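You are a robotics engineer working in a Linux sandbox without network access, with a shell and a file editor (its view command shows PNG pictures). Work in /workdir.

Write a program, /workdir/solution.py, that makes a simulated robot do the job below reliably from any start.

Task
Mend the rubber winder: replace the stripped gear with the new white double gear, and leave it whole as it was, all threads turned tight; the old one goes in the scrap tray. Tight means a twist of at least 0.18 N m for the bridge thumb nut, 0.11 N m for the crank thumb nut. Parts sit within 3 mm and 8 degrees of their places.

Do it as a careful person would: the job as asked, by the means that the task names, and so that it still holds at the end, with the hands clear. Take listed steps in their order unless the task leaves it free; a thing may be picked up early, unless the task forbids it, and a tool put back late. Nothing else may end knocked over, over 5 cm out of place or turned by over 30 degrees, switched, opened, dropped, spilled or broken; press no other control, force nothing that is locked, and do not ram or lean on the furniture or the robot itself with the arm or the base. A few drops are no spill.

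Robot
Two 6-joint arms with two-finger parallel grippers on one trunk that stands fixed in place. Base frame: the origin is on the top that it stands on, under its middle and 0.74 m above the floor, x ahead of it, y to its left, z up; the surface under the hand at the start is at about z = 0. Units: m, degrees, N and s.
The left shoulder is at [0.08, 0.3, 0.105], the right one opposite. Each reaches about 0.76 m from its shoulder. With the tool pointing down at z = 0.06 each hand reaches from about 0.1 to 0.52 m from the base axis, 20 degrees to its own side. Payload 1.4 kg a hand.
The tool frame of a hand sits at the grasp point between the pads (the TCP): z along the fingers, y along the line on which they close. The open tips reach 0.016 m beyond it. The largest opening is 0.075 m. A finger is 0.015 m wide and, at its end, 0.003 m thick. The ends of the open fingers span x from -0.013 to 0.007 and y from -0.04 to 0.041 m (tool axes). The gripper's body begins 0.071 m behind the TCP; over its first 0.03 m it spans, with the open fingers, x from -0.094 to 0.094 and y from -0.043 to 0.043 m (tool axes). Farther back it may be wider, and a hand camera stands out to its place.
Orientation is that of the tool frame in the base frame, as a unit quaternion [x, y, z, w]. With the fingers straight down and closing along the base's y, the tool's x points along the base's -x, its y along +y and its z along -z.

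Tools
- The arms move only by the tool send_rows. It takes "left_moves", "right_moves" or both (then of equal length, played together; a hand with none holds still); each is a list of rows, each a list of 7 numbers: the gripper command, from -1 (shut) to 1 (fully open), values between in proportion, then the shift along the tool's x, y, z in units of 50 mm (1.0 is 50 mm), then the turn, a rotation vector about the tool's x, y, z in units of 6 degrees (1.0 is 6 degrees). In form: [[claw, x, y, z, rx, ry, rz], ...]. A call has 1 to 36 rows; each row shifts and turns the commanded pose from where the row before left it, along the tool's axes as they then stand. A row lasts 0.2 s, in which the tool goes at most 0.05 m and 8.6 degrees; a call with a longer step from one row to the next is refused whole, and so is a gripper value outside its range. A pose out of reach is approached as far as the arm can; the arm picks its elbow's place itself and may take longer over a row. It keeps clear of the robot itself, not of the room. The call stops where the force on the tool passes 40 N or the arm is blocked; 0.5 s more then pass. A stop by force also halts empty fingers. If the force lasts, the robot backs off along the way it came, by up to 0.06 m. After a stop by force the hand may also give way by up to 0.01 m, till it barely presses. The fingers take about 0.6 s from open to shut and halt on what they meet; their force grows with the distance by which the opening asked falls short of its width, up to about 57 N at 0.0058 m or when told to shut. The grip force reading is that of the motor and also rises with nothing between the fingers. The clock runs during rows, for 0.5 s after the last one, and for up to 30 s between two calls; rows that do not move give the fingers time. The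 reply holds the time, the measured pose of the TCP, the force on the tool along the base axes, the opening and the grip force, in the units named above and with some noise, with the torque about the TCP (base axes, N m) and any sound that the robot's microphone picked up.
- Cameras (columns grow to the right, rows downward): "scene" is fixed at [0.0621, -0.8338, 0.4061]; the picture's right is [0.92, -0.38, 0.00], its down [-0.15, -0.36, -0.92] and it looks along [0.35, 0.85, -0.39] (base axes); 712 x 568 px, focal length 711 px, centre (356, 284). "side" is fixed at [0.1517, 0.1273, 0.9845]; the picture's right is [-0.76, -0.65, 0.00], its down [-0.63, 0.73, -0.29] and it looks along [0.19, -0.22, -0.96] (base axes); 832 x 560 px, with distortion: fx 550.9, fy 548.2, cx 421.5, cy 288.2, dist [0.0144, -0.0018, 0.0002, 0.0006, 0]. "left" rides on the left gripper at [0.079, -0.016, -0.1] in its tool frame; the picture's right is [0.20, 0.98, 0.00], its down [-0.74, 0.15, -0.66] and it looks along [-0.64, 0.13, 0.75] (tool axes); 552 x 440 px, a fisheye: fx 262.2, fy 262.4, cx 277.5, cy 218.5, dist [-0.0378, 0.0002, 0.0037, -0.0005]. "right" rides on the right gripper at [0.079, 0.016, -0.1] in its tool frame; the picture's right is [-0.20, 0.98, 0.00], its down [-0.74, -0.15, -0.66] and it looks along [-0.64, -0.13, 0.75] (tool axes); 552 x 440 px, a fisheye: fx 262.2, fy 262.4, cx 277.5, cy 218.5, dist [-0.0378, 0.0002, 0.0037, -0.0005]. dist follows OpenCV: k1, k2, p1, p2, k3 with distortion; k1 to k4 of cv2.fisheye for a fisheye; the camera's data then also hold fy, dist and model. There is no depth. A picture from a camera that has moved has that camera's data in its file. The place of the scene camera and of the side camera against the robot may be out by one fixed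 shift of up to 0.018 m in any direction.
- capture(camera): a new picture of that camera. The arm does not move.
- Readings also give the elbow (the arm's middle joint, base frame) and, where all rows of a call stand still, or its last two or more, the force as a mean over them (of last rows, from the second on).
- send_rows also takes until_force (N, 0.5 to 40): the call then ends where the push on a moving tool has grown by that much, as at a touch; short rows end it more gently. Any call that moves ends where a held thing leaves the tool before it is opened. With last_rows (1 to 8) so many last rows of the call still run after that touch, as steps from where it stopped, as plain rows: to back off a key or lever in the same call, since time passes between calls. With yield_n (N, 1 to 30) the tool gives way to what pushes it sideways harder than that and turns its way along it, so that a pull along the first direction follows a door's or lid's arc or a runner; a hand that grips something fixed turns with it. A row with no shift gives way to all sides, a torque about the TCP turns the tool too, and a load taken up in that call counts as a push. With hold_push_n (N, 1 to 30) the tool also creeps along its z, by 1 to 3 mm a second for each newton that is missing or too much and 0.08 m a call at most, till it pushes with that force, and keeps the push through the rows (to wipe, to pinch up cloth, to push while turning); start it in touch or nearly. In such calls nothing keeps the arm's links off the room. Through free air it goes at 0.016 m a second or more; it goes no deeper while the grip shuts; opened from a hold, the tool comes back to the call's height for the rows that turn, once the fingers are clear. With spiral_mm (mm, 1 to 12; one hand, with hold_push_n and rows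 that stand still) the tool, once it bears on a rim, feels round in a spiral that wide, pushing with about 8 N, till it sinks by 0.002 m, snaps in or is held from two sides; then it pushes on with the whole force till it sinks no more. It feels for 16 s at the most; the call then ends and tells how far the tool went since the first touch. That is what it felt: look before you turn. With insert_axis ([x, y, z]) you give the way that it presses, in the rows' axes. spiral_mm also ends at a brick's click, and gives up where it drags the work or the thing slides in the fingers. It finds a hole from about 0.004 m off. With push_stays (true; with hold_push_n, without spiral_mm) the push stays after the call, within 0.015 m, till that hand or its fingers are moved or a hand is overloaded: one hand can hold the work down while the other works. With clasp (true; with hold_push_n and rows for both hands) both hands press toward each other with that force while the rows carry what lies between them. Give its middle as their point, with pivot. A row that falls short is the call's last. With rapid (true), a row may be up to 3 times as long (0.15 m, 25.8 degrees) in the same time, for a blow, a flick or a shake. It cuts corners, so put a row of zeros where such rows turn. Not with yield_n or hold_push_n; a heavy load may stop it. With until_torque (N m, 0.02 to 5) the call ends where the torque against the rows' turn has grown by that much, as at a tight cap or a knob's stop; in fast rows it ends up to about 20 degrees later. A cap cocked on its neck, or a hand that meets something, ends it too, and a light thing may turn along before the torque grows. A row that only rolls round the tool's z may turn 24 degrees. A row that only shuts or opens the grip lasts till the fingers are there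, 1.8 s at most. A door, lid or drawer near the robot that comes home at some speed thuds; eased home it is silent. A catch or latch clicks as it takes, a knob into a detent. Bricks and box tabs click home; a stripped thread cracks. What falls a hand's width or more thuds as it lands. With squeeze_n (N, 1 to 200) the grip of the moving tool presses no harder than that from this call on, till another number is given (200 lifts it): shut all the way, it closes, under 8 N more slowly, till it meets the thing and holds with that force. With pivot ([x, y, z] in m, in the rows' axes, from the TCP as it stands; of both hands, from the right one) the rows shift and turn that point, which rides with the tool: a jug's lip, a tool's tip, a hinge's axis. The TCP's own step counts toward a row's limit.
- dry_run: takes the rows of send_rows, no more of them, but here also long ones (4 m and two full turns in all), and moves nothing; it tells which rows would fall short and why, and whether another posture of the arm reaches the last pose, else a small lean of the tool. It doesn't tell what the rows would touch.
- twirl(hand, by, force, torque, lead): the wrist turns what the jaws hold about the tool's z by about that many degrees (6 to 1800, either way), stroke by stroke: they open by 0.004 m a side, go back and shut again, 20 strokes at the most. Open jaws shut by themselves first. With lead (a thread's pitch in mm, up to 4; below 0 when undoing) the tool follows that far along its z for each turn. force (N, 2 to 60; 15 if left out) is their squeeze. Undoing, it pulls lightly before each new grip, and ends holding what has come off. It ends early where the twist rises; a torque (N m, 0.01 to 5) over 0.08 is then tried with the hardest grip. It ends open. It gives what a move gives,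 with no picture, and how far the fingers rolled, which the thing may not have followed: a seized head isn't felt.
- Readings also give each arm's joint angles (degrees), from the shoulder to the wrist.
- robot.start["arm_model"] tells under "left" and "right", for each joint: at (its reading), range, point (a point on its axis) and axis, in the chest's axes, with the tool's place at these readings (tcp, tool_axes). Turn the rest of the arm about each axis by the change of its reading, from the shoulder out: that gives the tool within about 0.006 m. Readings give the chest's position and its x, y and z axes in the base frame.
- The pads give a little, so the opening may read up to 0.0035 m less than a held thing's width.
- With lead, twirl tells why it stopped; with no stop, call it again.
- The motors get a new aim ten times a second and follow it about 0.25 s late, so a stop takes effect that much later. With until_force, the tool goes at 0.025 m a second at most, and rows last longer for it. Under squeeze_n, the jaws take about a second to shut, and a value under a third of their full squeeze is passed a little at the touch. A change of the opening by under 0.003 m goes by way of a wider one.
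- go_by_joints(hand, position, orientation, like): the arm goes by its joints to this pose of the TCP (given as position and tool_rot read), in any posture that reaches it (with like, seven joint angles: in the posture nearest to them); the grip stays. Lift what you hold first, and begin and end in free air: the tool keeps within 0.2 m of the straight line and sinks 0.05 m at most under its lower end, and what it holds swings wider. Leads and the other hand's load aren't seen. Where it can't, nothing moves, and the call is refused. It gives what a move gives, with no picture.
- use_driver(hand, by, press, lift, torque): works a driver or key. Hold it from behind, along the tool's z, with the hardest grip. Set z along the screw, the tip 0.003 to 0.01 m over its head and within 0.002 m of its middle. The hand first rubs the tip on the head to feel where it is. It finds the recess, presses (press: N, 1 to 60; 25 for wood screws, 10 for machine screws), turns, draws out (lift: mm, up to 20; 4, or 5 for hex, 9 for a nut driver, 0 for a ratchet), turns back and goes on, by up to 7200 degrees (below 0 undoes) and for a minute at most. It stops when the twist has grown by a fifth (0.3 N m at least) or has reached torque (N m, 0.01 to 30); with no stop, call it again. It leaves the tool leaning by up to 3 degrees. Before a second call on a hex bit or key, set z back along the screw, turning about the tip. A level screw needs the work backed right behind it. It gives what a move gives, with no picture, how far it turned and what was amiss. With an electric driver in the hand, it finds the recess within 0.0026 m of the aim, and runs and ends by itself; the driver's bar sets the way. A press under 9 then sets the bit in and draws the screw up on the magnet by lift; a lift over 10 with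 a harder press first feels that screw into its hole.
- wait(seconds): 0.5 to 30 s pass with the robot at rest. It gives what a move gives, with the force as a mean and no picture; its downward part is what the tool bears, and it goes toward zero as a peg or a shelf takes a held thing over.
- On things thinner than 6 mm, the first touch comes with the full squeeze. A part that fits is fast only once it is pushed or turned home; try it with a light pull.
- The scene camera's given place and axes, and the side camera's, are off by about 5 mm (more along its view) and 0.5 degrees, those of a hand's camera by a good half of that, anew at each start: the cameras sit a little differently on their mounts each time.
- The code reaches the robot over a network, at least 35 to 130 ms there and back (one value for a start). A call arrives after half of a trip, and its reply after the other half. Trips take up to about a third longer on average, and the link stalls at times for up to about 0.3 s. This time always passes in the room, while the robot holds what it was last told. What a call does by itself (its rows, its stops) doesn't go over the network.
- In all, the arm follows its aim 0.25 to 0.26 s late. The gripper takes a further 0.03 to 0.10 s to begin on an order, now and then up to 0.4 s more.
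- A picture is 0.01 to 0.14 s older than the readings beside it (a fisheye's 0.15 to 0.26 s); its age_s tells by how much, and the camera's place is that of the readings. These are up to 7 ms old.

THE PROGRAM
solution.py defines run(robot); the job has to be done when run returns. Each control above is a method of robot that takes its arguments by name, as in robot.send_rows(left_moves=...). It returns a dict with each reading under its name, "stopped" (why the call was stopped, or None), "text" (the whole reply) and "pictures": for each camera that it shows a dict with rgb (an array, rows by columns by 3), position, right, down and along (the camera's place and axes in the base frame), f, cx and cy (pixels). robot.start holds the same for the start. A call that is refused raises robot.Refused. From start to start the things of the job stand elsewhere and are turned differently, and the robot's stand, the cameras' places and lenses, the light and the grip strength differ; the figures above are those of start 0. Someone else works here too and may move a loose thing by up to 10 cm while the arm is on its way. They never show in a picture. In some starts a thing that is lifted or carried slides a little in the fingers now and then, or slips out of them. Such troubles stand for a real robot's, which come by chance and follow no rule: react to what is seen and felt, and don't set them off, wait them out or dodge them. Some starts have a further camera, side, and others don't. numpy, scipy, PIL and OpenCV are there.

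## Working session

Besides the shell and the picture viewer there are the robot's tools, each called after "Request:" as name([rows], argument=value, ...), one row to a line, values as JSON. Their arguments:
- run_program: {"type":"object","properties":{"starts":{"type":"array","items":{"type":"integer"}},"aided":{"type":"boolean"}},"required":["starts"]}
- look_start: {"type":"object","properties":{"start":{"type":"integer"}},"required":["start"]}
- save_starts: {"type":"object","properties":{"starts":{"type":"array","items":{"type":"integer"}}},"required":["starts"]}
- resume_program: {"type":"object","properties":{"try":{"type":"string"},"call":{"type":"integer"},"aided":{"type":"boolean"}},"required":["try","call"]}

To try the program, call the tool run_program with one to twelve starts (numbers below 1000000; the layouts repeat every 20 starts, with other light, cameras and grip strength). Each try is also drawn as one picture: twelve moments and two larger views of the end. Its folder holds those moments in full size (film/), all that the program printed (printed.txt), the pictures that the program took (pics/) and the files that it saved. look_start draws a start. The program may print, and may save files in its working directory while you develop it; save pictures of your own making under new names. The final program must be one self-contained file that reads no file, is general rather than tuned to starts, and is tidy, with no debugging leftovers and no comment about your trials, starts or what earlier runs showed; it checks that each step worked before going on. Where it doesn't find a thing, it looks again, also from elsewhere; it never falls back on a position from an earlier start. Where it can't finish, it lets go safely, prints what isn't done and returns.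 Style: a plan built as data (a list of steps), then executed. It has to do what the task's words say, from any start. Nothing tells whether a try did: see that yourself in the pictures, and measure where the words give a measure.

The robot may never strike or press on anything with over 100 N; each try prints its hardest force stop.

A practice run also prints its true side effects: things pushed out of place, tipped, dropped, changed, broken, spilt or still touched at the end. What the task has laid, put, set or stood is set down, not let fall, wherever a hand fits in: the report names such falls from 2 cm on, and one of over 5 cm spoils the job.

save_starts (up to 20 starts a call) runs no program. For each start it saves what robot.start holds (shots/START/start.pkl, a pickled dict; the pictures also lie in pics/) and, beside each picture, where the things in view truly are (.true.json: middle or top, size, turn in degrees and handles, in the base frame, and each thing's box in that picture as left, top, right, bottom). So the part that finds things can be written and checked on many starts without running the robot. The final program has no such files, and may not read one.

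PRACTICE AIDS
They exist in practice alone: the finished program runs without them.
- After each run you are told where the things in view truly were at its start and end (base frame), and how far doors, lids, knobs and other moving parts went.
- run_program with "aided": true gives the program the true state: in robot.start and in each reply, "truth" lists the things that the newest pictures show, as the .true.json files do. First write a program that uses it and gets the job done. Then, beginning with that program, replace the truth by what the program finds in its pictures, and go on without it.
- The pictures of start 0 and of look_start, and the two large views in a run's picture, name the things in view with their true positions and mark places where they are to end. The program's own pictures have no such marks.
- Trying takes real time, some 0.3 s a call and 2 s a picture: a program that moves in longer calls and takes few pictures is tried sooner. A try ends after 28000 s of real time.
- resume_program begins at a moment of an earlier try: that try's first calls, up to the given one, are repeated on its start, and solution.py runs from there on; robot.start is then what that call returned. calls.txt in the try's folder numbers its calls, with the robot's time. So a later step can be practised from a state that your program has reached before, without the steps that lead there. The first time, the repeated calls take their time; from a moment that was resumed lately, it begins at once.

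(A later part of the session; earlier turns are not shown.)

```bash
cd /workdir; cat src/c_shape.py src/d_hand.py
```

```text
# ---------------------------------------------------------------- shapes

def circle(radius, x=0.0, y=0.0):
    angles = np.linspace(0, 2 * np.pi, 16 if radius < 6 else 32, endpoint=False)
    return np.c_[np.cos(angles), np.sin(angles)] * radius + [x, y]


def box(half_x, half_y, y=0.0, corner=0.0):
    angles = np.radians(np.add.outer([0, 90, 180, 270], [0, 30, 60, 90] if corner else [45])).ravel()
    sides = np.repeat([[1, 1], [-1, 1], [-1, -1], [1, -1]], len(angles) // 4, axis=0)
    return sides * [half_x - corner, half_y - corner] + np.c_[np.cos(angles), np.sin(angles)] * corner + [0, y]


def teeth(count, first=0.0):
    """The outline of a gear of module 2, with a tooth at the angle `first`."""
    tooth = np.array([[-2.4, -1.65], [-0.3, -1.35], [1.6, -0.55], [1.6, 0.55], [-0.3, 1.35], [-2.4, 1.65]])
    angles = np.radians(first + 360 * np.arange(count) / count)
    corners = np.outer(np.exp(1j * angles), (tooth + [count, 0]) @ [1, 1j]).ravel()
    return np.c_[corners.real, corners.imag]


def lightening_holes():
    return [circle(4.75, 17.4 * np.cos(angle), 17.4 * np.sin(angle)) for angle in np.radians(np.arange(30, 360, 60))]


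class Prism:
    """An upright piece of a part: an outline between two heights, with holes through it."""

    def __init__(self, outline, low, high, *holes):
        hull = ConvexHull(outline)
        self.corners, self.low, self.high = outline[hull.vertices], low, high
        sides = np.insert(hull.equations, 2, 0, axis=1)
        sides[:, 3] += 1.5 * (len(self.corners) < len(outline))
        self.faces = np.vstack([sides, [0, 0, 1, -high], [0, 0, -1, low]])
        self.ends = [np.vstack([self.ring(line, z) for line in (outline, *holes)]) for z in (low, high)]
        self.rims = [self.ring(self.corners, z) for z in (low, high)]
        self.uprights = np.array([trace(np.array([[*corner, low], [*corner, high]]), 1.0) for corner in self.corners])

    @staticmethod
    def ring(line, height):
        return trace(np.insert(np.vstack([line, line[:1]]), 2, height, axis=1), 1.0)

    def edges(self, eye):
        """The edges that face an eye, as rows of a point and a direction."""
        def facing(points, ways):
            return ways[:, 1] * (eye[0] - points[:, 0]) > ways[:, 0] * (eye[1] - points[:, 1])

        sides = facing(self.corners, np.roll(self.corners, -1, 0) - self.corners)
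        ends = [end if shows else rim[facing(rim[:, :3], rim[:, 3:])]
                for end, rim, shows in zip(self.ends, self.rims, (eye[2] < self.low, eye[2] > self.high))]
        return np.vstack([*ends, *self.uprights[sides != np.roll(sides, 1)]])


def span(points, ways, faces, margin):
    """Where lines enter and leave a convex body that is given by its faces and grown by `margin`."""
    rate = ways @ faces[:, :3].T
    crossing = (margin - points @ faces[:, :3].T - faces[:, 3]) / np.where(np.abs(rate) < 1e-9, 1e-9, rate)
    return np.where(rate <= -1e-9, crossing, -np.inf).max(-1), np.where(rate > -1e-9, crossing, np.inf).min(-1)


def in_sight(points, eye, bodies, margin):
    """Which of the points none of the bodies hides from the eye."""
    free, middle = np.ones(len(points), bool), points.sum(0, keepdims=True) / max(1, len(points))
    size = np.linalg.norm(points - middle, axis=1).max(initial=0)

    def hidden(places, faces, grown):
        enters, leaves = span(places, eye - places, faces, grown)
        return np.maximum(enters, 0) < np.minimum(leaves, 1)

    for body in bodies:
        if hidden(middle, body, size + margin)[0]:
            free &= ~hidden(points, body, margin)
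    return free


def headroom(points, bodies, margin):
    """How far the bodies may sink before they come within `margin` of one of the points."""
    spans = [span(points, UP, faces, margin) for faces in bodies]
    return min(enters[enters < leaves].min(initial=np.inf) for enters, leaves in spans)


def placed(faces, pose):
    normals = faces[:, :3] @ pose[:3, :3].T
    return np.c_[normals, faces[:, 3] - normals @ pose[:3, 3]]


FINGER_CORNERS = np.array([[6, 0, TIP], [6, 2.6, TIP], [-5.1, 0, TIP], [-5.1, 2.6, TIP], [6, 7.6, -12], [6, 28, -60],
                           [6, 0, -60], [-70, 0, -60], [-70, 28, -60]])
FINGER = np.unique(ConvexHull(FINGER_CORNERS).equations.round(6), axis=0)
PALM = [Prism(box(70, 70) - [25, 0], -110, -68), Prism(box(25, 62) - [70, 0], -72, -55),
        Prism(box(30, 16) + [64, 16], -130, -88), Prism(box(42, 42), -260, -110)]
PALM_RIMS = np.vstack([piece.rims[1][:, :3] for piece in PALM])


def fingers(tool, opening):
    return [placed(FINGER * [1, side, 1, 1], tool @ at(0, side * opening / 2, 0)) for side in (1, -1)]


def underside(tool, opening):
    """The height of the gripper's lowest corner, with some room to spare under the palm."""
    corners = FINGER_CORNERS + [0, opening / 2, 0]
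    return min(apply(tool, np.vstack([corners, corners * [1, -1, 1]]))[:, 2].min(), apply(tool, PALM_RIMS)[:, 2].min() - 8)


def around(reach, step):
    return np.arange(-round(reach / step), round(reach / step) + 1) * step


def combinations(*ranges):
    return np.stack(np.meshgrid(*ranges, indexing="ij"), -1).reshape(-1, len(ranges))


class Shape:
    """What a part looks like; its first piece is the main one. The origin is the middle of the underside.
    A sight is a picture together with the bodies that may hide the part in it."""

    def __init__(self, colour, *pieces):
        self.colour, self.pieces = colour, pieces
        self.rims = np.vstack([rim[::4, :3] for piece in pieces for rim in piece.rims])
        self.middle = (self.rims.min(0) + self.rims.max(0)) / 2
        self.radius = np.linalg.norm(self.rims - self.middle, axis=1).max()
        rim = (pieces[0].rims[0][::3, :3] + pieces[0].rims[1][::3, :3]) / 2
        self.flesh = (rim - rim.mean(0)) * 0.78 + rim.mean(0)

    def bodies(self, pose):
        return [placed(piece.faces, pose) for piece in self.pieces]

    def lowest(self, pose):
        """The height of the lowest point; the edges that show lie a little inside the rounded rims."""
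        return (apply(pose, self.rims)[:, 2] - self.rims[:, 2].min()).min()

    def rests(self):
        """The turns that put the part down on each side on which it can lie."""
        hull, downs = ConvexHull(self.rims - self.middle).equations, []
        feet = hull[:, :3] * -hull[:, 3:]
        steady = hull[(feet @ hull[:, :3].T + hull[:, 3]).max(1) < 1.5]
        for down in steady[np.argsort(-steady[:, 3]), :3]:
            if np.abs(down[:2]).min() < 0.15 and all(down @ other < 0.95 for other in downs):
                downs.append(down)
        return [Rotation.align_vectors([-UP], [down])[0].as_matrix() for down in downs]

    def edges(self, view, bodies, pose, count=None):
        """The edges that show in a picture, as points and directions in the part's axes; at most `count`."""
        eye = apply(inverse(pose), view.pose[:3, 3])
        edges = [piece.edges(eye) for piece in self.pieces]
        stride = int(np.ceil(sum(map(len, edges)) / count)) if count else 1
        edges = np.vstack([rows[::stride] for rows in edges])
        edges = edges[in_sight(edges[:, :3], eye, [piece.faces for piece in self.pieces], -0.2)]
        edges = edges[view.shows(apply(pose, edges[:, :3]), bodies)]
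        return edges[:, :3], edges[:, 3:]

    def coloured(self, view, bodies, pose):
        """The share of the main piece that shows the part's colour, or None if too little of it is in sight."""
        points = apply(pose, self.flesh)
        seen = view.shows(points, bodies)
        return float(self.colour(view.colours(view.project(points[seen])) / view.grey).mean()) if seen.mean() > 0.25 else None

    def fit(self, sights, pose, about, spreads, reaches=(0,) * 6):
        """Fits a pose to the edges in the sights, by shifts along and turns about the axes of `about`.
        `spreads` are the amounts to be expected, and up to `reaches` all amounts are tried first.
        Also gives, for each sight, the share of the edges that show."""
        tries = combinations(*map(around, reaches, [0.8] * 3 + [45 / self.radius] * 3))
        poses, merits = shifted(pose, about, tries), np.zeros(len(tries))
        turns = np.swapaxes(poses[:, :3, :3], 1, 2)
        for view, bodies in sights:
            points, ways = self.edges(view, bodies, pose, 260)
            if len(points) > 15:
                strength = view.edge_strength(*view.normals(points @ turns + poses[:, None, :3, 3], ways @ turns))
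                merits += (strength / (strength + 0.015)).mean(1)
        amounts, free = tries[merits.argmax()] * merits.any(), np.flatnonzero(spreads)
        for step, reach in enumerate((2.5, 2, 1.5, 1.5, 1.2, 1.2)):
            now, *beside = shifted(pose, about, amounts + np.vstack([np.zeros(6), 0.02 * np.eye(6)[free]]))
            if step % 3 == 0:
                edges = [self.edges(view, bodies, now) for view, bodies in sights]
            slopes, misses, trusts = [np.eye(len(free))], [-amounts[free]], [np.array(spreads, float)[free] ** -2]
            shares = np.zeros(len(sights))
            for index, ((view, _), (points, ways)) in enumerate(zip(sights, edges)):
                if len(points) >= 20:
                    pixels, normals = view.normals(apply(now, points), ways @ now[:3, :3].T)
                    miss, weights = view.nearest_edges(pixels, normals, reach)
                    slopes.append(np.stack([((view.project(apply(other, points)) - pixels) * normals).sum(1)
                                            for other in beside], 1) / 0.02)
                    misses.append(miss)
                    trusts.append(weights / (1 + (miss / (0.4 * reach)) ** 2) * 80 / len(points))
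                    shares[index] = (np.minimum(1, 4 * weights) * (np.abs(miss) < 0.7)).mean()
            amounts[free] += solve_weighted(np.vstack(slopes), np.concatenate(misses), np.concatenate(trusts))
        return shifted(pose, about, amounts), shares

    def tumble(self, sights, guess, ground):
        """Poses above the ground, turned any way and with their middle near `guess`, that roughly fit the sights."""
        cell, half = int(np.clip(round(self.radius / 16), 1, 3)), 20
        offsets = combinations(*[around(10 + 4 * cell, 1.0 + 0.5 * cell)] * 3)
        maps = [view.windows(self.colour, cell, half) for view, _ in sights]
        shifts = [np.clip(np.round((view.project(guess + offsets) - view.project(guess)) / cell).astype(int) + half,
                          0, 2 * half).T for view, _ in sights]

        def best(found, count):
            return sorted(found, key=lambda each: -each[0])[:count]

        def tried(pose):
            merits = np.zeros(len(offsets))
            for (view, bodies), windows, (across, down) in zip(sights, maps, shifts):
                points, ways = self.edges(view, bodies[:2], pose, 200)
                if len(points) > 15:
                    pixels, normals = view.normals(apply(pose, points), ways @ pose[:3, :3].T)
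                    kinds = np.round(np.arctan2(normals[:, 1], normals[:, 0]) * 8 / np.pi).astype(int) % 8
                    flesh = np.clip(view.project(apply(pose, self.flesh)), 0, np.array(view.rgb.shape[1::-1]) - 1)
                    (x, y), (u, v) = (np.round(each / cell).astype(int).T for each in (pixels, flesh))
                    merits += (windows[kinds, y, x].mean(0) + 0.3 * windows[8, v, u].mean(0))[down, across]
            merits *= offsets[:, 2] > ground - 1.5 - self.lowest(pose)
            return merits.max(), at(*offsets[merits.argmax()]) @ pose

        random = np.random.default_rng(0)
        rests = [at(0, 0, 0, yaw)[:3, :3] @ rest for rest in self.rests() for yaw in range(0, 360, 10)]
        lying, found = ([tried(frame(rotation, guess - rotation @ self.middle)) for rotation in turns]
                        for turns in (rests, Rotation.from_quat(random.normal(size=(300, 4))).as_matrix()))
        found += lying
        for spread in (12, 7, 4):
            found = best(found, 10)
            found += [tried(shifted(pose, pose @ at(*self.middle), np.r_[0, 0, 0, random.normal(0, spread, 3)]))
                      for _, pose in found * 10]
        return [pose for _, pose in best(lying, 4) + best(found, 7)]


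# Colours are judged as multiples of the mat's grey.

def hue(red_low, red_high, blue_low, blue_high, light_low=0.0, light_high=99.0):
    def test(rgb):
        red, green, blue = np.moveaxis(rgb, -1, 0) + 0.02
        return ((red > red_low * green) & (red < red_high * green) & (blue > blue_low * green)
                & (blue < blue_high * green) & (green > light_low) & (green < light_high))
    return test


WHITE, BLACK = hue(0.8, 1.25, 0.75, 1.25, 1.2), hue(0.6, 1.6, 0.6, 1.5, 0, 0.72)
STEEL, RED = hue(0.7, 2.5, 0.6, 1.4), hue(1.3, 9, 0.7, 1.5)
BRASS, TAN = hue(1.05, 1.9, 0, 0.7, 0.25), hue(1.08, 1.6, 0.35, 0.82, 0.4)


def double_gear(colour):
    return Shape(colour, Prism(teeth(30, 6), 0.5, 7.95, circle(3), *lightening_holes()), Prism(teeth(10), 7.5, 19.9, circle(3)))


def thumb_nut(colour, radius):
    return Shape(colour, Prism(circle(radius), 5.2, 13.9, circle(3.1)), Prism(circle(6.5), 0, 5.7, circle(3.1)))


SPACER = Shape(STEEL, Prism(circle(6.55), 0.7, 9.3), Prism(circle(2.9), 0, 10))
DRIVE_GEAR = Shape(BLACK, Prism(teeth(30, 6), 11.7, 17.95, *lightening_holes()), Prism(circle(6), 0, 12.2, circle(3.1)),
                   Prism(circle(8.7), 18.3, 29.1), Prism(circle(6.4), 29.1, 35.8), Prism(box(5, 5), 35.8, 57.9, circle(3.1)))
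BRIDGE = Shape(RED, Prism(box(18, 90, 0, 8), 0, 4.95, circle(7.3, 0, -29), *(circle(3.1, 0, y) for y in (77, 51, 11, -77))))
CRANK = Shape(STEEL, Prism(np.vstack([circle(10.1)[16:], [10.1, 0], circle(7, 0, 50.5)[:17]]), 18.5, 25, box(5.05, 5.05)),
              Prism(circle(10.1), 0, 24.9), Prism(circle(7.5, 0, 50.5), 31.3, 48.3), Prism(circle(5.5, 0, 50.5), 48.3, 51))
TRAY = Shape(BRASS, Prism(box(50, 65, 0, 8), 1.5, 24.5, box(47, 62, 0, 5)))

# The winder's frame: deck, plate, blocks, posts, axles and pinion. And the mat with its pegs and blocks.
FRAME = Shape(RED, Prism(box(30.1, 90.1, 0, 5), 48.5, 52.6), Prism(box(50.1, 95.1), 10.1, 17.7),
              Prism(box(30, 8, 79), 17.7, 48), Prism(box(30, 8, -79), 17.7, 48),
              *(Prism(circle(radius, 0, y), 53, top) for y, radius, top in (
                  (76, 5.7, 83.5), (76, 3, 105), (-78, 5.7, 83.5), (-78, 3, 105), (50, 11, 61), (50, 7, 83),
                  (50, 3, 91), (10, 3, 91), (-30, 3, 132))))
PEGS = Shape(TAN, *(Prism(circle(3, x, y), 9, 21) for x, y in ((-30, 170), (-30, -190), (100, 180), (100, 260), (100, 320))),
             *(Prism(box(half, 4, y) + [x, 0], 9, top) for x, y, half, top in (
                 (-30, 218.5, 10, 27), (160, 60, 14, 20), (160, -60, 14, 20))))
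MAT = Shape(STEEL, Prism(box(180, 430) + [40, 0], 0, MAT_Z))

# ---------------------------------------------------------------- hands

class Hand:
    """One arm with its camera. The readings are some degrees off, so the hand learns from each
< truncated lines 271-294 >
...me(Rotation.from_quat(reading("tool_rot")).as_matrix(), reading("position") * 1e3)
        self.joints = self.chain.solve(self.reported, np.radians(reading("joint angles"))[Chain.JOINTS])
        self.opening = float(reading("opening")) * 1e3
        self.twist = float(reading("wrist_torque") @ self.reported[:3, 2])

    def pose_at(self, joints):
        return self.base @ self.chain.forward(joints + self.offsets)[0]

    @property
    def pose(self):
        return self.pose_at(self.joints)

    @property
    def held(self):
        """The pose of the part in the jaws."""
        return self.pose @ self.grasp

    @property
    def foot(self):
        return apply(self.base, self.chain.points[SWING])

    @property
    def drag(self):
        """How far each joint trails its aim; the shoulder's friction grows with the reach."""
        return np.radians([0.3, self.bearing(self.pose[:3, 3])[1] / 310, 0.7, 0.55, 0.6, 0.6])

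    def bearing(self, place):
        """The yaw at which the camera is on the shoulder's side, and the distance from the shoulder."""
        x, y = place[0] - self.foot[0], place[1] - self.foot[1]
        return np.degrees(np.arctan2(y, x)), np.hypot(x, y)

    def gripper(self, tool, opening):
        mirror = [1, np.sign(self.mount[1, 3]), 1, 1]
        return fingers(tool, opening) + [placed(piece.faces * mirror, tool) for piece in PALM]

    def bodies(self, tool):
        """The gripper and what it holds, as convex bodies."""
        held = self.load.shape.bodies(tool @ self.grasp) if self.load else []
        return held + self.gripper(tool, max(self.opening, 37.5 * (self.claw + 1)))

    def resting_joints(self, tool):
        """Joint angles from which those for a pose are easily found."""
        bearing = self.bearing(tool[:3, 3])[0]
        return np.radians([bearing, 20, 90, 70, 90, wrap(bearing - yaw_of(tool))])

    def joints_for(self, goal, near):
        """The readings at which the tool is at `goal`, leaning outward if the wrist bends no farther."""
        limit = self.chain.high[PITCH] - np.radians(1.8) + self.offsets[PITCH]
        near = self.chain.solve(inverse(self.base) @ goal, near + self.offsets, limit) - self.offsets
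        margin = np.radians(1.0)
        if (near < self.chain.low + margin).any() or (near > self.chain.high - margin).any():
            raise Trouble("a place is out of reach")
        return near

    def strain(self, tool):
        """How far a pose takes the wrist into the last degrees before its limit; 0 if it is reached with ease."""
        try:
            return max(0.0, self.joints_for(tool, self.resting_joints(tool))[PITCH] - self.chain.high[PITCH] + np.radians(4))
        except Trouble:
            return np.inf

    def line(self, start, goal, step=30.0):
        """Joint angles, row by row, along a straight line from the angles `start` to a pose."""
        first = self.pose_at(start)
        way = gap(first, goal)
        count = int(np.ceil(max(np.linalg.norm(way[:3]) / step, np.degrees(np.linalg.norm(way[3:])) / 7, 1)))
        path = [start]
        for k in range(1, count + 1):
            path.append(self.joints_for(moved(first, way * k / count), path[-1]))
        return path[1:]

    def rows_to(self, aims, rapid=False):
        rows, last, longest = [], self.aim, np.array([48, np.radians(8.4)]) * (3 if rapid else 1)
        for aim in aims:
            way = gap(last, aim)
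            count = max(1, int(np.ceil((np.linalg.norm(way.reshape(2, 3), axis=1) / longest).max())))
            for _ in range(count):
                rows.append([self.claw, *way[:3] @ last[:3, :3] / 50 / count, *np.degrees(way[3:] @ last[:3, :3]) / 6 / count])
                last = moved(last, way / count)
        return rows

    def rows_along(self, path, rapid=False):
        """Rows that follow joint angles, each joint led by its drag and the wrist by its sluggishness."""
        aims, trailing, drag = [], self.joints, self.drag
        self.sense = np.zeros(6)
        for joints, coming in zip(path, path[1:] + path[-1:]):
            joints = joints + self.SLUGGISH * (coming - joints)
            under_way = np.abs(joints - trailing) > np.radians(0.08)
            self.sense = np.where(under_way, np.sign(joints - trailing), self.sense)
            trailing = np.where(under_way, joints, trailing)
            led = np.clip(joints + self.sag + self.sense * drag, self.chain.low + 0.01, self.chain.high - 0.01)
            aims.append(self.chain.forward(led)[0])
        return self.rows_to(aims + aims[-1:], rapid)

    def jaw_rows(self, opening):
        self.claw = float(np.clip(opening / 37.5 - 1, -1, 1))
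        return [[self.claw, 0, 0, 0, 0, 0, 0]]

    def send(self, rows, **options):
        rows = [[float(number) for number in row] for row in rows]
        for first in range(0, len(rows), 36):
            self.take(self.robot.send_rows(**{f"{self.side}_moves": rows[first:first + 36]}, **options))
            for row in np.array(rows[first:first + 36]):
                self.aim = self.aim @ frame(turn(np.radians(6 * row[4:])), 50 * row[1:4])
            self.note("send")
            halted = self.reply["stopped"] or "out of reach" in self.reply["text"] and "a place is out of reach"
            if halted:
                self.aim_anew()
            if self.load and self.opening < self.width - 7:
                part, self.load = self.load, None
                part.pose, part.lost = raised(self.held, MAT_Z - part.shape.lowest(self.held)), True
                raise Trouble(f"the {part.name} has slipped out")
            if halted:
                raise Trouble(f"the {self.side} arm halted: {halted}")

    def aim_anew(self):
        """Rows count from the pose last told, which drifts and is not known after a halt; so the arm is told one."""
        self.aim = self.reported
        with suppress(self.robot.Refused):
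            position, orientation, joints = (list(map(float, self.reply[f"{self.side}_{name}"]))
                                             for name in ("position", "tool_rot", "joint angles"))
            self.take(self.robot.go_by_joints(hand=self.side, position=position, orientation=orientation, like=joints))

    def drive(self, path, learn=False):
        """Follows joint angles; in free air, what the joints fall short by is kept for the next time."""
        self.send(self.rows_along(path))
        self.note("drive", path=path, learn=learn, sense=self.sense, sag=self.sag.copy())
        if learn:
            short = np.clip(path[-1] - self.joints, -0.015, 0.015) * (self.sense != 0)
            self.sag = np.clip(self.sag + 0.35 * short, -0.045, 0.045)

    def go(self, *goals, step=30.0):
        path = [self.joints]
        for goal in goals:
            path += self.line(path[-1], goal, step)
        self.drive(path[1:])

    def run_up(self, joints, which):
        """A short run that ends at `joints`: a joint that sticks cannot make a tiny step."""
        return [joints - self.RUN_UP * which * share for share in (1, 1, 0.7, 0.4, 0.17, 0)]

    def lifted(self, joints, height):
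        """The joint angles with the shoulder alone turned to lift the tool by `height`."""
        rate = self.chain.forward(joints + self.offsets)[1][2, SHOULDER]
        return joints + np.eye(6)[SHOULDER] * height / rate

    def hover(self, goal, height, *via):
        """Goes by the poses `via` to where lowering the shoulder by `height` leads to `goal`."""
        path = [self.joints]
        for pose in via:
            path += self.line(path[-1], pose)
        last = self.run_up(self.lifted(self.joints_for(goal, path[-1]), height), 1)
        self.drive(path[1:] + self.line(path[-1], self.pose_at(last[0])) + last[1:], learn=True)

    def solve_partly(self, goal, point, joints, free):
        """Turns only the joints `free` to bring a point in tool axes to its place at `goal`: with the
        shoulder alone to its height; with the wrist too, to the place itself and to the goal's heading."""
        wanted = [2] if len(free) == 1 else [0, 1, 2, 5]
        goal, joints = inverse(self.base) @ goal @ at(*point), joints.copy()
        for _ in range(4):
            pose, slope = self.chain.forward(joints + self.offsets)
            slope[:3] += np.cross(slope[3:].T, pose[:3, :3] @ point).T
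            joints[free] += np.linalg.solve(slope[np.ix_(wanted, free)], gap(pose @ at(*point), goal)[wanted])
        return joints

    def line_up(self, goal, point, height, slack, heading_slack=1.5):
        """Brings the hand to where the shoulder alone lowers `point` (in tool axes) to its place at
        `goal`. True if it was there already, within `slack` each way and `heading_slack`."""
        for attempt in range(5):
            end = self.joints_for(goal, self.joints)
            off = np.abs(self.lifted(end, height) - self.joints) > np.radians([0.6, 0.7, 1.0, 99, 99, 99]) * (0.5 + slack)
            end[:3] = np.where(off, end, self.joints)[:3]
            end = self.solve_partly(goal, point, end, [SHOULDER, PITCH, YAW, ROLL])
            if end[PITCH] > self.chain.high[PITCH] - np.radians(0.8):
                end, off[:3] = self.joints_for(goal, self.joints), True
            end = self.lifted(end, height)
            allowed = [slack / 240, slack / 190, min(np.radians(heading_slack), slack / 60)]
            off[3:] = np.abs(end - self.joints)[3:] > allowed
            self.note("miss", miss=gap(self.pose_at(self.solve_partly(goal, point, self.joints, [1])) @ at(*point), goal @ at(*point)), off=off)
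            if not off.any():
                return attempt == 0
            self.drive(self.run_up(np.where(off, end, self.joints), off), learn=True)
        return False

    def lower(self, goal, point, beyond, slack=np.inf):
        """Lowers the shoulder alone, so that friction keeps the other joints lined up, aiming `beyond`
        the goal and then farther till it is within `slack` of it. Gives the height that is left."""
        end = self.solve_partly(goal, point, self.joints, [SHOULDER])
        if np.linalg.norm(apply(self.pose_at(end), point) - apply(goal, point)) > 5:
            raise Trouble(f"the {self.side} hand does not get to its place")
        for _ in range(3):
            end = self.solve_partly(raised(goal, -beyond), point, self.joints, [SHOULDER])
            count = int(np.clip(np.degrees(np.abs(end - self.joints).max()) / 0.5, 3, 10))
            self.drive([self.joints + (end - self.joints) * k / count for k in range(1, count + 1)])
            left = (apply(self.pose, point) - apply(goal, point))[2]
            if left < slack:
                break
            beyond += min(left, 6)
        return left

    def stir(self, pose, radius, rock):
        """Leads the held part once round `pose` by the wrist, rocking it to and fro by `rock` degrees."""
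        angles = np.linspace(0, 2 * np.pi, 12)
        poses = [at(radius * np.cos(angle), radius * np.sin(angle), 0) @ pose @ at(0, 0, 0, rock * np.sin(angle))
                 for angle in angles]
        self.drive([self.solve_partly(each @ inverse(self.grasp), self.grasp[:3, 3], self.joints, [SHOULDER, PITCH, YAW, ROLL])
                    for each in poses])

    def pressing(self, pose, force):
        """The joint angles to aim at, so that the held part presses with a force (N) where it stands at `pose`."""
        joints = self.joints_for(pose @ inverse(self.grasp), self.joints)
        tool, slope = self.chain.forward(joints + self.offsets)
        return joints + (slope[:3].T + np.cross(slope[3:].T, tool[:3, :3] @ self.grasp[:3, 3])) @ force / self.STIFFNESS

    def coax(self, pose, way):
        """Tips the held part toward `way` and pushes it there, so that the pin's edge dips into the hole;
        then draws it back till that edge catches, and rights it."""
        path = []
        for row in range(1, 23):
            tilt, push, down = (np.interp(row, [0, 4, 6, 14, 16, 22], keys) for keys in (
                [0, 7, 7, 7, 7, 0], [0, 4, 4, -4, -4, 0], [2.3, 2.3, 2.3, 2.3, 2.3, 5]))
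            tipped = shifted(pose, at(*pose[:3, 3]), np.r_[0, 0, 0, np.cross(UP, way) * tilt])
            path.append(self.pressing(tipped, way * push - UP * down))
        self.drive(path)

    def grip(self, opening=None, squeeze=None):
        """Eases the arm where it stands and sets the jaws; with no opening, they shut."""
        rows = self.rows_along([self.joints])[:-1] + self.jaw_rows(opening or 0.0) * 2
        self.send(rows, **({"squeeze_n": squeeze} if squeeze else {}))

    def swing_rows(self, place, start, end, speed=80.0):
        """Rows that turn the upright tool about its z, from one yaw to another, as it moves to `place`."""
        first, count = self.pose[:3, 3], int(np.ceil(abs(end - start) / (0.2 * speed))) + 1
        shares = np.arange(1, count + 1) / count
        path = [self.joints]
        for share in shares - np.sin(2 * np.pi * shares) / (4 * np.pi):
            goal = tool_at(*first + (place - first) * min(1.0, 3 * share), start + (end - start) * share)
            path.append(self.joints_for(goal, path[-1]))
        return self.rows_along(path[1:], rapid=True)

    def picture(self):
        view = View(self.robot.capture(camera=self.side)["pictures"][self.side])
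        view.pose = self.pose @ self.mount
        return view

    def look(self):
        """Takes a picture and learns from the mat in it where the hand is."""
        view = self.picture()
        pose = view.fit_to_mat(view.pose, inverse(self.mount)[:3, 3])
        self.note("look", view=view, fit=pose)
        view.placed = pose is not None and abs(pose[2, 3] - view.pose[2, 3]) < 18
        if view.placed:
            view.pose = pose
            self.fixes.append((self.joints, pose))
            self.calibrate()
        view.fingers = fingers(self.pose, self.opening)
        return view

    def calibrate(self):
        """Fits the arm's base and joint offsets to all pictures, then the offsets to the newest."""
        tools = [(joints, pose @ inverse(self.mount)) for joints, pose in self.fixes[-60:]]
        scale = np.array([1, 1, 1, 200, 200, 200.0])
        for _ in range(2):
            slopes, misses = [], []
            for joints, tool in tools:
                pose, slope = self.chain.forward(joints + self.offsets)
                slopes.append(np.hstack([np.eye(6)[:, :3], slope]) * scale[:, None])
                misses.append(gap(pose, inverse(self.base) @ tool) * scale)
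            slopes.append(np.eye(9)[3:] * 30)
            misses.append(-self.offsets * 30)
            step = np.linalg.lstsq(np.vstack(slopes), np.concatenate(misses), rcond=None)[0]
            self.base, self.offsets = self.base @ at(*step[:3]), self.offsets + step[3:]
        joints, tool = tools[-1]
        self.offsets = self.chain.solve(inverse(self.base) @ tool, joints + self.offsets) - joints

    def note(self, *args, **data):
        pass
```

```bash
cd /workdir; sed -n 1,32p src/d_hand.py; cat src/e_part.py src/f_bench.py
```

```text
# ---------------------------------------------------------------- hands

class Hand:
    """One arm with its camera. The readings are some degrees off, so the hand learns from each
    picture of the mat where it truly is; and its joints drag, so each is led ahead of its goal."""
    RUN_UP = np.radians([1.2, 2.8, 1.5, 1.6, 1.6, 1.6])
    SLUGGISH = np.array([0, 0, 0, 0.45, 0.45, 0.45])
    STIFFNESS = np.array([80, 80, 80, 10, 10, 10]) * 1e3

    def __init__(self, robot, side):
        self.robot, self.side = robot, side
        self.chain = Chain(robot.start, side)
        self.take(robot.start)
        self.aim = self.reported
        self.claw = 1.0
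        self.mount = inverse(self.reported) @ View(robot.start["pictures"][side]).reported
        self.base = np.eye(4)
        self.offsets = np.zeros(6)
        self.fixes = []
        self.sag = np.zeros(6)
        self.load, self.grasp, self.width = None, np.eye(4), 0.0

    def take(self, reply):
        def reading(name):
            return np.array(reply[f"{self.side}_{name}"])

        self.reply = reply
        self.reported = frame(Rotation.from_quat(reading("tool_rot")).as_matrix(), reading("position") * 1e3)
        self.joints = self.chain.solve(self.reported, np.radians(reading("joint angles"))[Chain.JOINTS])
        self.opening = float(reading("opening")) * 1e3
        self.twist = float(reading("wrist_torque") @ self.reported[:3, 2])

# ---------------------------------------------------------------- the parts

FINGERTIP = np.array([0, 0, TIP])
PLAY = 14
TURNS = (0, 30, -30, 60, -60, 90, -90)


class Part:
    """A thing on the table. `home` is its place at the start and `pose` where it is thought to be.

    Each of its `holds` is a height on its axis, its width there and how far the fingertips go past.
    The usual grip is at the first, with the tool at a yaw of `heading` to the part and leaning by `lean`;
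    a turn by `period` (0: any turn) leaves that grip as it was. Going down onto the winder, the part's
    underside meets the first pin at the height `first` and close fits at `gates`; where it sticks, it
    is rocked by `rock` degrees. A nut is tight from `twist` (N m) on."""

    def __init__(self, name, shape, home=np.eye(4), holds=(), heading=0, lean=0, period=0, first=0, gates=(), rock=0, twist=0):
        self.name, self.shape, self.home, self.pose, self.lost = name, shape, home, home, False
        self.holds, self.heading, self.lean, self.period = holds, heading, lean, period
        self.first, self.gates, self.rock, self.twist = first, gates or [first], rock, twist
        self.width = holds[0][1] if holds else 0

    @property
    def on_winder(self):
        off = self.pose[:3, 3] - self.home[:3, 3]
        return bool(self.first) and not self.lost and np.hypot(*off[:2]) < 6 and off[2] > -4 and tilt_of(self.pose) < 12

    @property
    def middle(self):
        return apply(self.pose, self.shape.middle)

    def grip(self, spin, hold=None, lean=None):
        """A tool pose in the part's axes; if nothing else is asked, the usual grip nearest to the yaw `spin`."""
        if hold is None:
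            hold, lean = self.holds[0], self.lean
            spin += wrap(self.heading - spin, self.period) if self.period else 0
        return tool_at(0, 0, hold[0], spin, lean) @ at(0, 0, hold[2] - TIP)

    def is_usual(self, grip):
        off = gap(self.grip(yaw_of(grip)) @ at(*FINGERTIP), grip @ at(*FINGERTIP))
        return np.linalg.norm(off[:3]) < 9.5 and np.degrees(np.linalg.norm(off[3:])) < 16

    def tool_for(self, grip, width):
        """The tool's pose for a grip, raised as far as the ground under the part asks."""
        tool, ground = self.pose @ grip, self.shape.lowest(self.pose)
        ground = min(ground, MAT_Z) if self.shape is BRIDGE else ground
        return raised(tool, max(0.0, ground + 0.8 - underside(tool, width + PLAY)))

    def grips(self, bearing):
        """The grips for the part as it lies, each with its hold: the usual ones, then those that let
        it be set most nearly upright."""
        for turned in TURNS:
            yield self.grip(bearing + turned - yaw_of(self.pose)), self.holds[0]
        others, spins = [], (90, 270) if self.shape is BRIDGE else range(0, 360, 10)
        for (rank, hold), spin, lean in product(enumerate(self.holds), spins, range(-180, 180, 10)):
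            grip = self.grip(spin, hold, lean)
            tool = self.pose @ grip
            effort = (2 * max(0, abs(lean) - 40) + 0.5 * (180 - tilt_of(tool)) + 150 * abs(tool[2, 1]) + 12 * rank
                      + 0.15 * abs(wrap(yaw_of(tool) - bearing)) + 25 * max(0.0, -tool[2, 0]))
            others.append((effort, grip, hold))
        yield from (each[1:] for each in sorted(others, key=lambda each: each[0]))


def make_parts():
    gear = dict(home=at(0, 10, 53), holds=[(14, 22.5, 4), (4, 63, 5), (17, 22.5, 4)], heading=72, lean=8, period=36, first=91, rock=8)
    brass = dict(holds=[(9.5, 26, 6)], first=105, twist=0.18)
    parts = [Part("crank nut", thumb_nut(BLACK, 10.85), at(0, -30, 116), [(9.5, 22, 6)], first=132, twist=0.11),
             Part("left nut", thumb_nut(BRASS, 12.78), at(0, 76, 88.5), **brass),
             Part("right nut", thumb_nut(BRASS, 12.78), at(0, -78, 88.5), **brass),
             Part("crank", CRANK, at(0, -30, 89.7), [(11, 20, 2), (7, 20, 4)], 90, 17, 360, first=132, gates=[111], rock=2.5),
             Part("bridge", BRIDGE, at(0, -1, 83.5), [(2.5, 36, 8.5)], 90, 8, 360, first=132, gates=[111, 105], rock=0.5),
             Part("spacer", SPACER, at(0, 10, 73), [(6, 13.5, 2)], 70, 6, first=91),
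             Part("drive gear", DRIVE_GEAR, at(0, -30, 53), [(22, 17, 2), (33, 15.5, 4), (46, 13, 4), (15, 63, 5)],
                  20, 15, 180, first=132, rock=8),
             Part("old gear", double_gear(TAN), **gear),
             Part("new gear", double_gear(WHITE), **gear),
             Part("tray", TRAY, at(-30, 330, MAT_Z), period=180),
             Part("frame", FRAME, period=360),
             Part("pegs", PEGS)]
    return {part.name: part for part in parts}

# ---------------------------------------------------------------- finding things

def reddish(rgb):
    red, green, blue = np.moveaxis(rgb, -1, 0)
    return (red > 1.7 * green) & (red > 1.5 * blue) & (green < 1.45 * blue + 8) & (red > 45)


def on_mat(place):
    return place[0] > -140 and abs(place[1]) < 430


def find_winder(view):
    """The grid square, as a shift, in which the red bridge and deck cover most red pixels."""
    pixels = np.argwhere(reddish(view.rgb)[::2, ::2])[:, ::-1] * 2.0
    sight = view.rays(pixels) @ view.pose[:3, :3].T
    sight = sight[sight[:, 2] < -0.4]
    shifts = combinations(np.arange(-8, 9), np.arange(-12, 13)) * GRID_STEP
    covered = np.zeros((len(shifts), len(sight)), bool)
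    for z, half_width in ((88.5, 18), (83.5, 18), (53, 31), (48, 31)):
        hits = view.pose[:2, 3] + sight[:, :2] * (z - view.pose[2, 3]) / sight[:, 2:]
        covered |= (np.abs(hits - shifts[:, None] - [0, -1]) < [half_width + 1, 91]).all(-1)
    counts = covered.sum(1)
    return shifts[counts.argmax()] if counts.max() > max(300, 0.6 * len(sight)) else None


class Bench:
    """What is known of the things on the mat, and the ways of finding them and getting round them."""
    LOOKOUTS = combinations([-90, 90], [-330, -200, -70, 70, 200, 330], [MAT_Z])
    CELLS = combinations(np.arange(-200, 236, 2), np.arange(-450, 450, 2), [MAT_Z]).reshape(-1, 450, 3)
    ARM_FOOT = np.array([[x, y, 115.0] for radius in (24, 48, 72) for x, y in circle(radius)])
    LEAFLET = np.array([[238 + 0.75 * z, y, z] for y in range(-200, 201, 20) for z in range(20, 250, 20)])

    def __init__(self, robot):
        self.right, self.left = Hand(robot, "right"), Hand(robot, "left")
        self.parts = make_parts()
        new_gear, crank = self.parts["new gear"], self.parts["crank"]
        new_gear.pose, new_gear.lost = at(-55, -160, MAT_Z), True
        crank.pose = shifted(crank.home, crank.home, [0, 0, 0, -2, 0, 0])
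        self.views = []

    def lying(self, *but):
        return [part for part in self.parts.values() if part not in (self.right.load, self.left.load, *but)]

    def obstacles(self, *but):
        """Points on all that stands about; a lost part counts where it was last."""
        return np.vstack([self.LEAFLET, self.ARM_FOOT + self.right.foot, self.ARM_FOOT + self.left.foot]
                         + [apply(part.pose, part.shape.rims) for part in self.lying(*but)])

    def sight(self, view, part):
        """A picture with the bodies that may hide a part in it: first the fingers, then the rest."""
        others = [other for other in self.lying(part) if not other.lost and other.shape is not TRAY]
        return view, view.fingers + [body for other in others for body in other.shape.bodies(other.pose)]

    def look(self, hand):
        view = hand.look()
        if view.placed:
            self.views = self.views[-7:] + [view]
            if np.linalg.norm(hand.pose[:2, 3]) < 110:
                self.follow_winder(view)
        return view

    def travel(self, hand, goal, height):
        """Goes over all that is in the way to where lowering the shoulder by `height` leads to `goal`."""
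        start, end, obstacles, joints = hand.pose, raised(goal, height), self.obstacles(), hand.joints
        count = int(max(np.linalg.norm((end - start)[:2, 3]) / 24, abs(yaw_of(end) - yaw_of(start)) / 7,
                        abs(tilt_of(end) - tilt_of(start)) / 7, 1))
        poses = [between(start, end, k / count) for k in range(count + 1)]
        heights = []
        for pose in poses:
            near = obstacles[np.linalg.norm(obstacles[:, :2] - pose[:2, 3], axis=1) < 170 + 2 * (180 - tilt_of(pose))]
            rise = 0.0
            for _ in range(3):
                joints = hand.joints_for(raised(pose, rise), joints)
                tool = hand.pose_at(joints)
                sunk = MAT_Z + 10 - hand.load.shape.lowest(tool @ hand.grasp) if hand.load else 0.0
                rise += max(0.0, sunk, -headroom(near, hand.bodies(tool), 14))
            heights.append(pose[2, 3] + rise)
        heights = np.minimum(np.maximum.accumulate(heights), np.maximum.accumulate(heights[::-1])[::-1])
        heights = ndimage.maximum_filter1d(heights, 3)
        hand.hover(goal, height, *(raised(pose, z - pose[2, 3]) for pose, z in zip(poses, heights)))

    def peer(self, hand, place, turned=0, height=80):
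        """Takes a picture past the open jaws from about `height` above a place."""
        bearing, distance = hand.bearing(place)
        tool = at(*hand.foot[:2], place[2] + height, bearing) @ tool_at(np.clip(distance, 190, 420), 0, 0, turned)
        hand.jaw_rows(75)
        self.travel(hand, raised(tool, max(0.0, -headroom(self.obstacles(), hand.bodies(tool), 35))), 0)
        return self.look(hand)

    def match(self, view, part, pose, reach=4.0, swing=6):
        """The part's pose near the given one and at its height, or None if the picture does not show it."""
        swing *= bool(part.period) or tilt_of(pose) > 10
        spreads, reaches = [reach / 2, reach / 2, 0, 0, 0, swing / 2], [reach, reach, 0, 0, 0, swing]
        return self.judged([self.sight(view, part)], part, pose, at(*pose[:3, 3]), spreads, reaches)

    def match_on_pin(self, view, part, pose, reach=4.5):
        """Likewise for a part on its pin, whose height is in doubt."""
        pose, swing = at(*part.home[:2, 3], pose[2, 3], yaw_of(pose)), 6 * bool(part.period)
        spreads, reaches = [0.2, 0.2, 3, 1, 0.5, swing / 2], [0, 0, reach, 2 * (part.shape is CRANK), 0, swing]
        return self.judged([self.sight(view, part)], part, pose, pose, spreads, reaches)

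    def judged(self, sights, part, *how, enough=0.4):
        """Fits the part to the sights, and gives its pose if edges and colour bear that out."""
        pose, shares = part.shape.fit(sights, *how)
        colours = [part.shape.coloured(*sight, pose) for sight in sights]
        colour = max((each for each in colours if each is not None), default=1.0)
        share = np.sort(shares)[-2:].min()
        self.right.note("match", part=part.name, at=pose, score=share, colour=colour)
        return pose if share > enough and colour > 0.5 or share > 0.6 and colour > 0.15 else None

    def follow_winder(self, view):
        """The winder stands loose: where it has been pushed, all places on it move along."""
        winder = self.parts["frame"]
        pose = self.match(view, winder, winder.pose, 2.4, 1)
        if pose is not None and (np.abs(gap(winder.pose, pose)[[0, 1, 5]]) > [0.7, 1.6, 0.007]).any():
            shift, winder.pose = pose @ inverse(winder.pose), pose
            self.right.note("say", text=f"WINDER {pose[:2, 3]} {yaw_of(pose):.2f}")
            for part in self.parts.values():
                part.pose = shift @ part.pose if part.on_winder else part.pose
                part.home = shift @ part.home

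    def traces(self, view, part):
        """Maps over the table of the edges in a picture that nothing known accounts for, which count most
        near the part's colour: those in the open, how much is in the open, and those on known things."""
        eye, known = view.pose[:3, 3], np.zeros(view.rgb.shape[:2], np.uint8)
        for other in [each for each in self.lying() if not each.lost] + [Part("mat", MAT)]:
            points = apply(other.pose, other.shape.edges(*self.sight(view, other), other.pose)[0])
            known[tuple(np.round(view.project(points)).astype(int).T[::-1])] = 1
        strange = (np.linalg.norm(view.slopes, axis=(0, 3)) > 0.022) & (cv2.dilate(known, np.ones((7, 7))) == 0)
        coloured = ndimage.uniform_filter(part.shape.colour(view.rgb / view.grey).astype(np.float32), 5)
        points = self.CELLS + UP * min(part.shape.middle[2], 12)
        pixels = view.project(points)
        seen = view.inside(pixels) & (np.linalg.norm(points - eye, axis=-1) < 2.0 * eye[2])
        seen[seen] = in_sight(points[seen], eye, view.fingers, 3.0)
        bare = seen.copy()
        bare[seen] = in_sight(points[seen], eye, self.sight(view, part)[1][2:], 1.0)
        weights = view.sample(strange * np.minimum(0.1 + 3 * coloured, 1), pixels)
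        return [ndimage.gaussian_filter(each * 1.0, 0.33 * part.shape.radius, mode="constant")
                for each in (weights * bare, bare, weights * (seen & ~bare))]

    def sightings(self, part, looks):
        """Places where the part may be, each with a merit, from pictures and their traces."""
        def peaks(merits):
            tops = (merits > 0.03) & (merits == ndimage.maximum_filter(merits, int(part.shape.radius / 2) + 3))
            return zip(merits[tops], self.CELLS[tops] + UP * lift)

        lift = min(part.shape.middle[2], 12)
        edges, bare, _ = np.sum([traces for _, traces in looks], axis=0)
        found = [(merit if on_mat(place) else 0.3 * merit, place) for merit, place in peaks(edges / (bare + 0.3))]
        for view, traces in looks:
            eye, bodies = view.pose[:3, 3], self.sight(view, part)[1][2:]
            for merit, place in peaks(0.4 * traces[2]):
                spans = [span(eye, place - eye, faces, 1.0) for faces in bodies]
                first = min([enters for enters, leaves in spans if 0 < enters < leaves] + [1.0])
                found.append((merit, eye + (place - eye) * (first + lift / (place - eye)[2])))
        return found

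    def inspect(self, hand, part, guess):
        """Looks at a place from three sides, and gives the part's pose there, however it lies, or None."""
        part.pose = at(*guess - part.shape.middle)
        views = [self.peer(hand, guess, turned) for turned in (60, 0, -60)]
        sights = [self.sight(view, part) for view in views if view.placed]
        return self.locate(sights, part, guess) if len(sights) > 1 else None

    def may_lie(self, sights, part, pose, ground):
        """Whether a part could lie so: in sight, borne by something, and not inside anything else."""
        rims, middle = apply(pose, part.shape.rims), apply(pose, part.shape.middle)
        in_view = sorted(view.shows(rims, bodies).mean() for view, bodies in sights)[-2]
        clearance = min((rims @ faces[:, :3].T + faces[:, 3]).max(1).min() for faces in sights[0][1][2:])
        lowest = part.shape.lowest(pose)
        taken = any(np.linalg.norm(other.middle - middle) < 7 for other in self.lying(part) if other.holds and not other.lost)
        borne = lowest < MAT_Z + 6 or clearance < 4
        return in_view > 0.45 and borne and lowest > ground - 2.5 and clearance > -3.5 and not taken

    def locate(self, sights, part, guess):
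        shape, fits, anyhow = part.shape, [], [2, 2, 2, 6, 6, 6]
        ground = MAT_Z if on_mat(guess * 1.12) else 0.0
        for pose in shape.tumble(sights, guess, ground):
            pose = shape.fit(sights, pose, pose @ at(*shape.middle), anyhow)[0]
            if part.rock > 5:
                pose = shape.fit(sights, pose, pose, [1, 1, 1, 2, 2, 90], [0, 0, 0, 0, 0, 90])[0]
            fits.append(shape.fit(sights, pose, pose @ at(*shape.middle), anyhow, [1.6, 1.6, 1.6, 0, 0, 0]))
        pose = max(fits, key=lambda fit: fit[1].sum() * (1 + self.may_lie(sights, part, fit[0], ground)))[0]
        if shape in (SPACER, BRIDGE, TRAY) and tilt_of(pose) > 90:
            pose = shifted(pose, pose @ at(*shape.middle), [0, 0, 0, 0, 180, 0])
        if tilt_of(pose) < (20 if shape.radius < 16 else 5) and abs(pose[2, 3] - MAT_Z) < 3.5:
            pose, anyhow = at(*pose[:2, 3], MAT_Z, yaw_of(pose)), [2, 2, 0, 0, 0, 3]
        centre = apply(pose, [0, 0, shape.middle[2]])
        if tilt_of(pose) < 30 and np.hypot(*(centre - part.home[:3, 3])[:2]) < 3 and centre[2] < part.first:
            pose = at(*part.home[:2, 3], centre[2] - shape.middle[2], yaw_of(pose))
            return self.judged(sights, part, pose, pose @ at(*shape.middle), [0.3, 0.3, 2, 1, 1, 3])
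        enough = 0.38 if shape.radius > 16 and on_mat(guess) else 0.62
        pose = self.judged(sights, part, pose, pose @ at(*shape.middle), anyhow, enough=enough)
        return pose if pose is not None and self.may_lie(sights, part, pose, ground) else None

    def seek(self, hand, part):
        """Looks for a part from one place after another, beginning where it was last."""
        last, part.lost, tried, looks = part.pose, True, [], []
        near = np.r_[part.middle[:2], MAT_Z]
        on_pin = part.first and np.linalg.norm((last - part.home)[:2, 3]) < 25
        pin = [(1.0, apply(raised(part.home, 8), part.shape.middle))] if on_pin else []
        lookouts = [place for place in self.LOOKOUTS if hand.bearing(place)[1] < 560]
        for place in [near] + sorted(lookouts, key=lambda place: np.linalg.norm(place - near)):
            for turned in (-50, 50):
                view = self.peer(hand, place, turned, 130)
                looks.append((view, self.traces(view, part)))
            found = pin + self.sightings(part, looks)
            for _ in range(2):
                found = [each for each in found if all(np.linalg.norm(each[1] - other) > 16 for other in tried)]
                if found:
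                    tried.append(max(found, key=lambda each: each[0] / (200 + np.linalg.norm(each[1] - near)))[1])
                    self.right.note("say", text=f"INSPECT {part.name} {tried[-1]} of {[(round(m, 2), *p.round()) for m, p in sorted(found, key=lambda e: -e[0])[:4]]}".replace("np.float64", ""))
                    pose = self.inspect(hand, part, tried[-1])
                    if pose is not None:
                        part.pose, part.lost, self.views = pose, False, []
                        return
        raise Trouble(f"the {part.name} is not to be found")

    def take_stock(self, hand):
        """Seeks each loose part that the last pictures should have shown in its place but did not."""
        for part in self.lying():
            if part.holds and not part.on_winder and not part.lost:
                views = [view for view in self.views if np.linalg.norm(view.pose[:3, 3] - part.middle) < 270
                         and view.shows(apply(part.pose, part.shape.flesh), self.sight(view, part)[1]).mean() > 0.7]
                if views and all(self.match(view, part, part.pose) is None for view in views[-2:]):
                    self.right.note("say", text=f"MISSING {part.name}")
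                    self.seek(hand, part)
```

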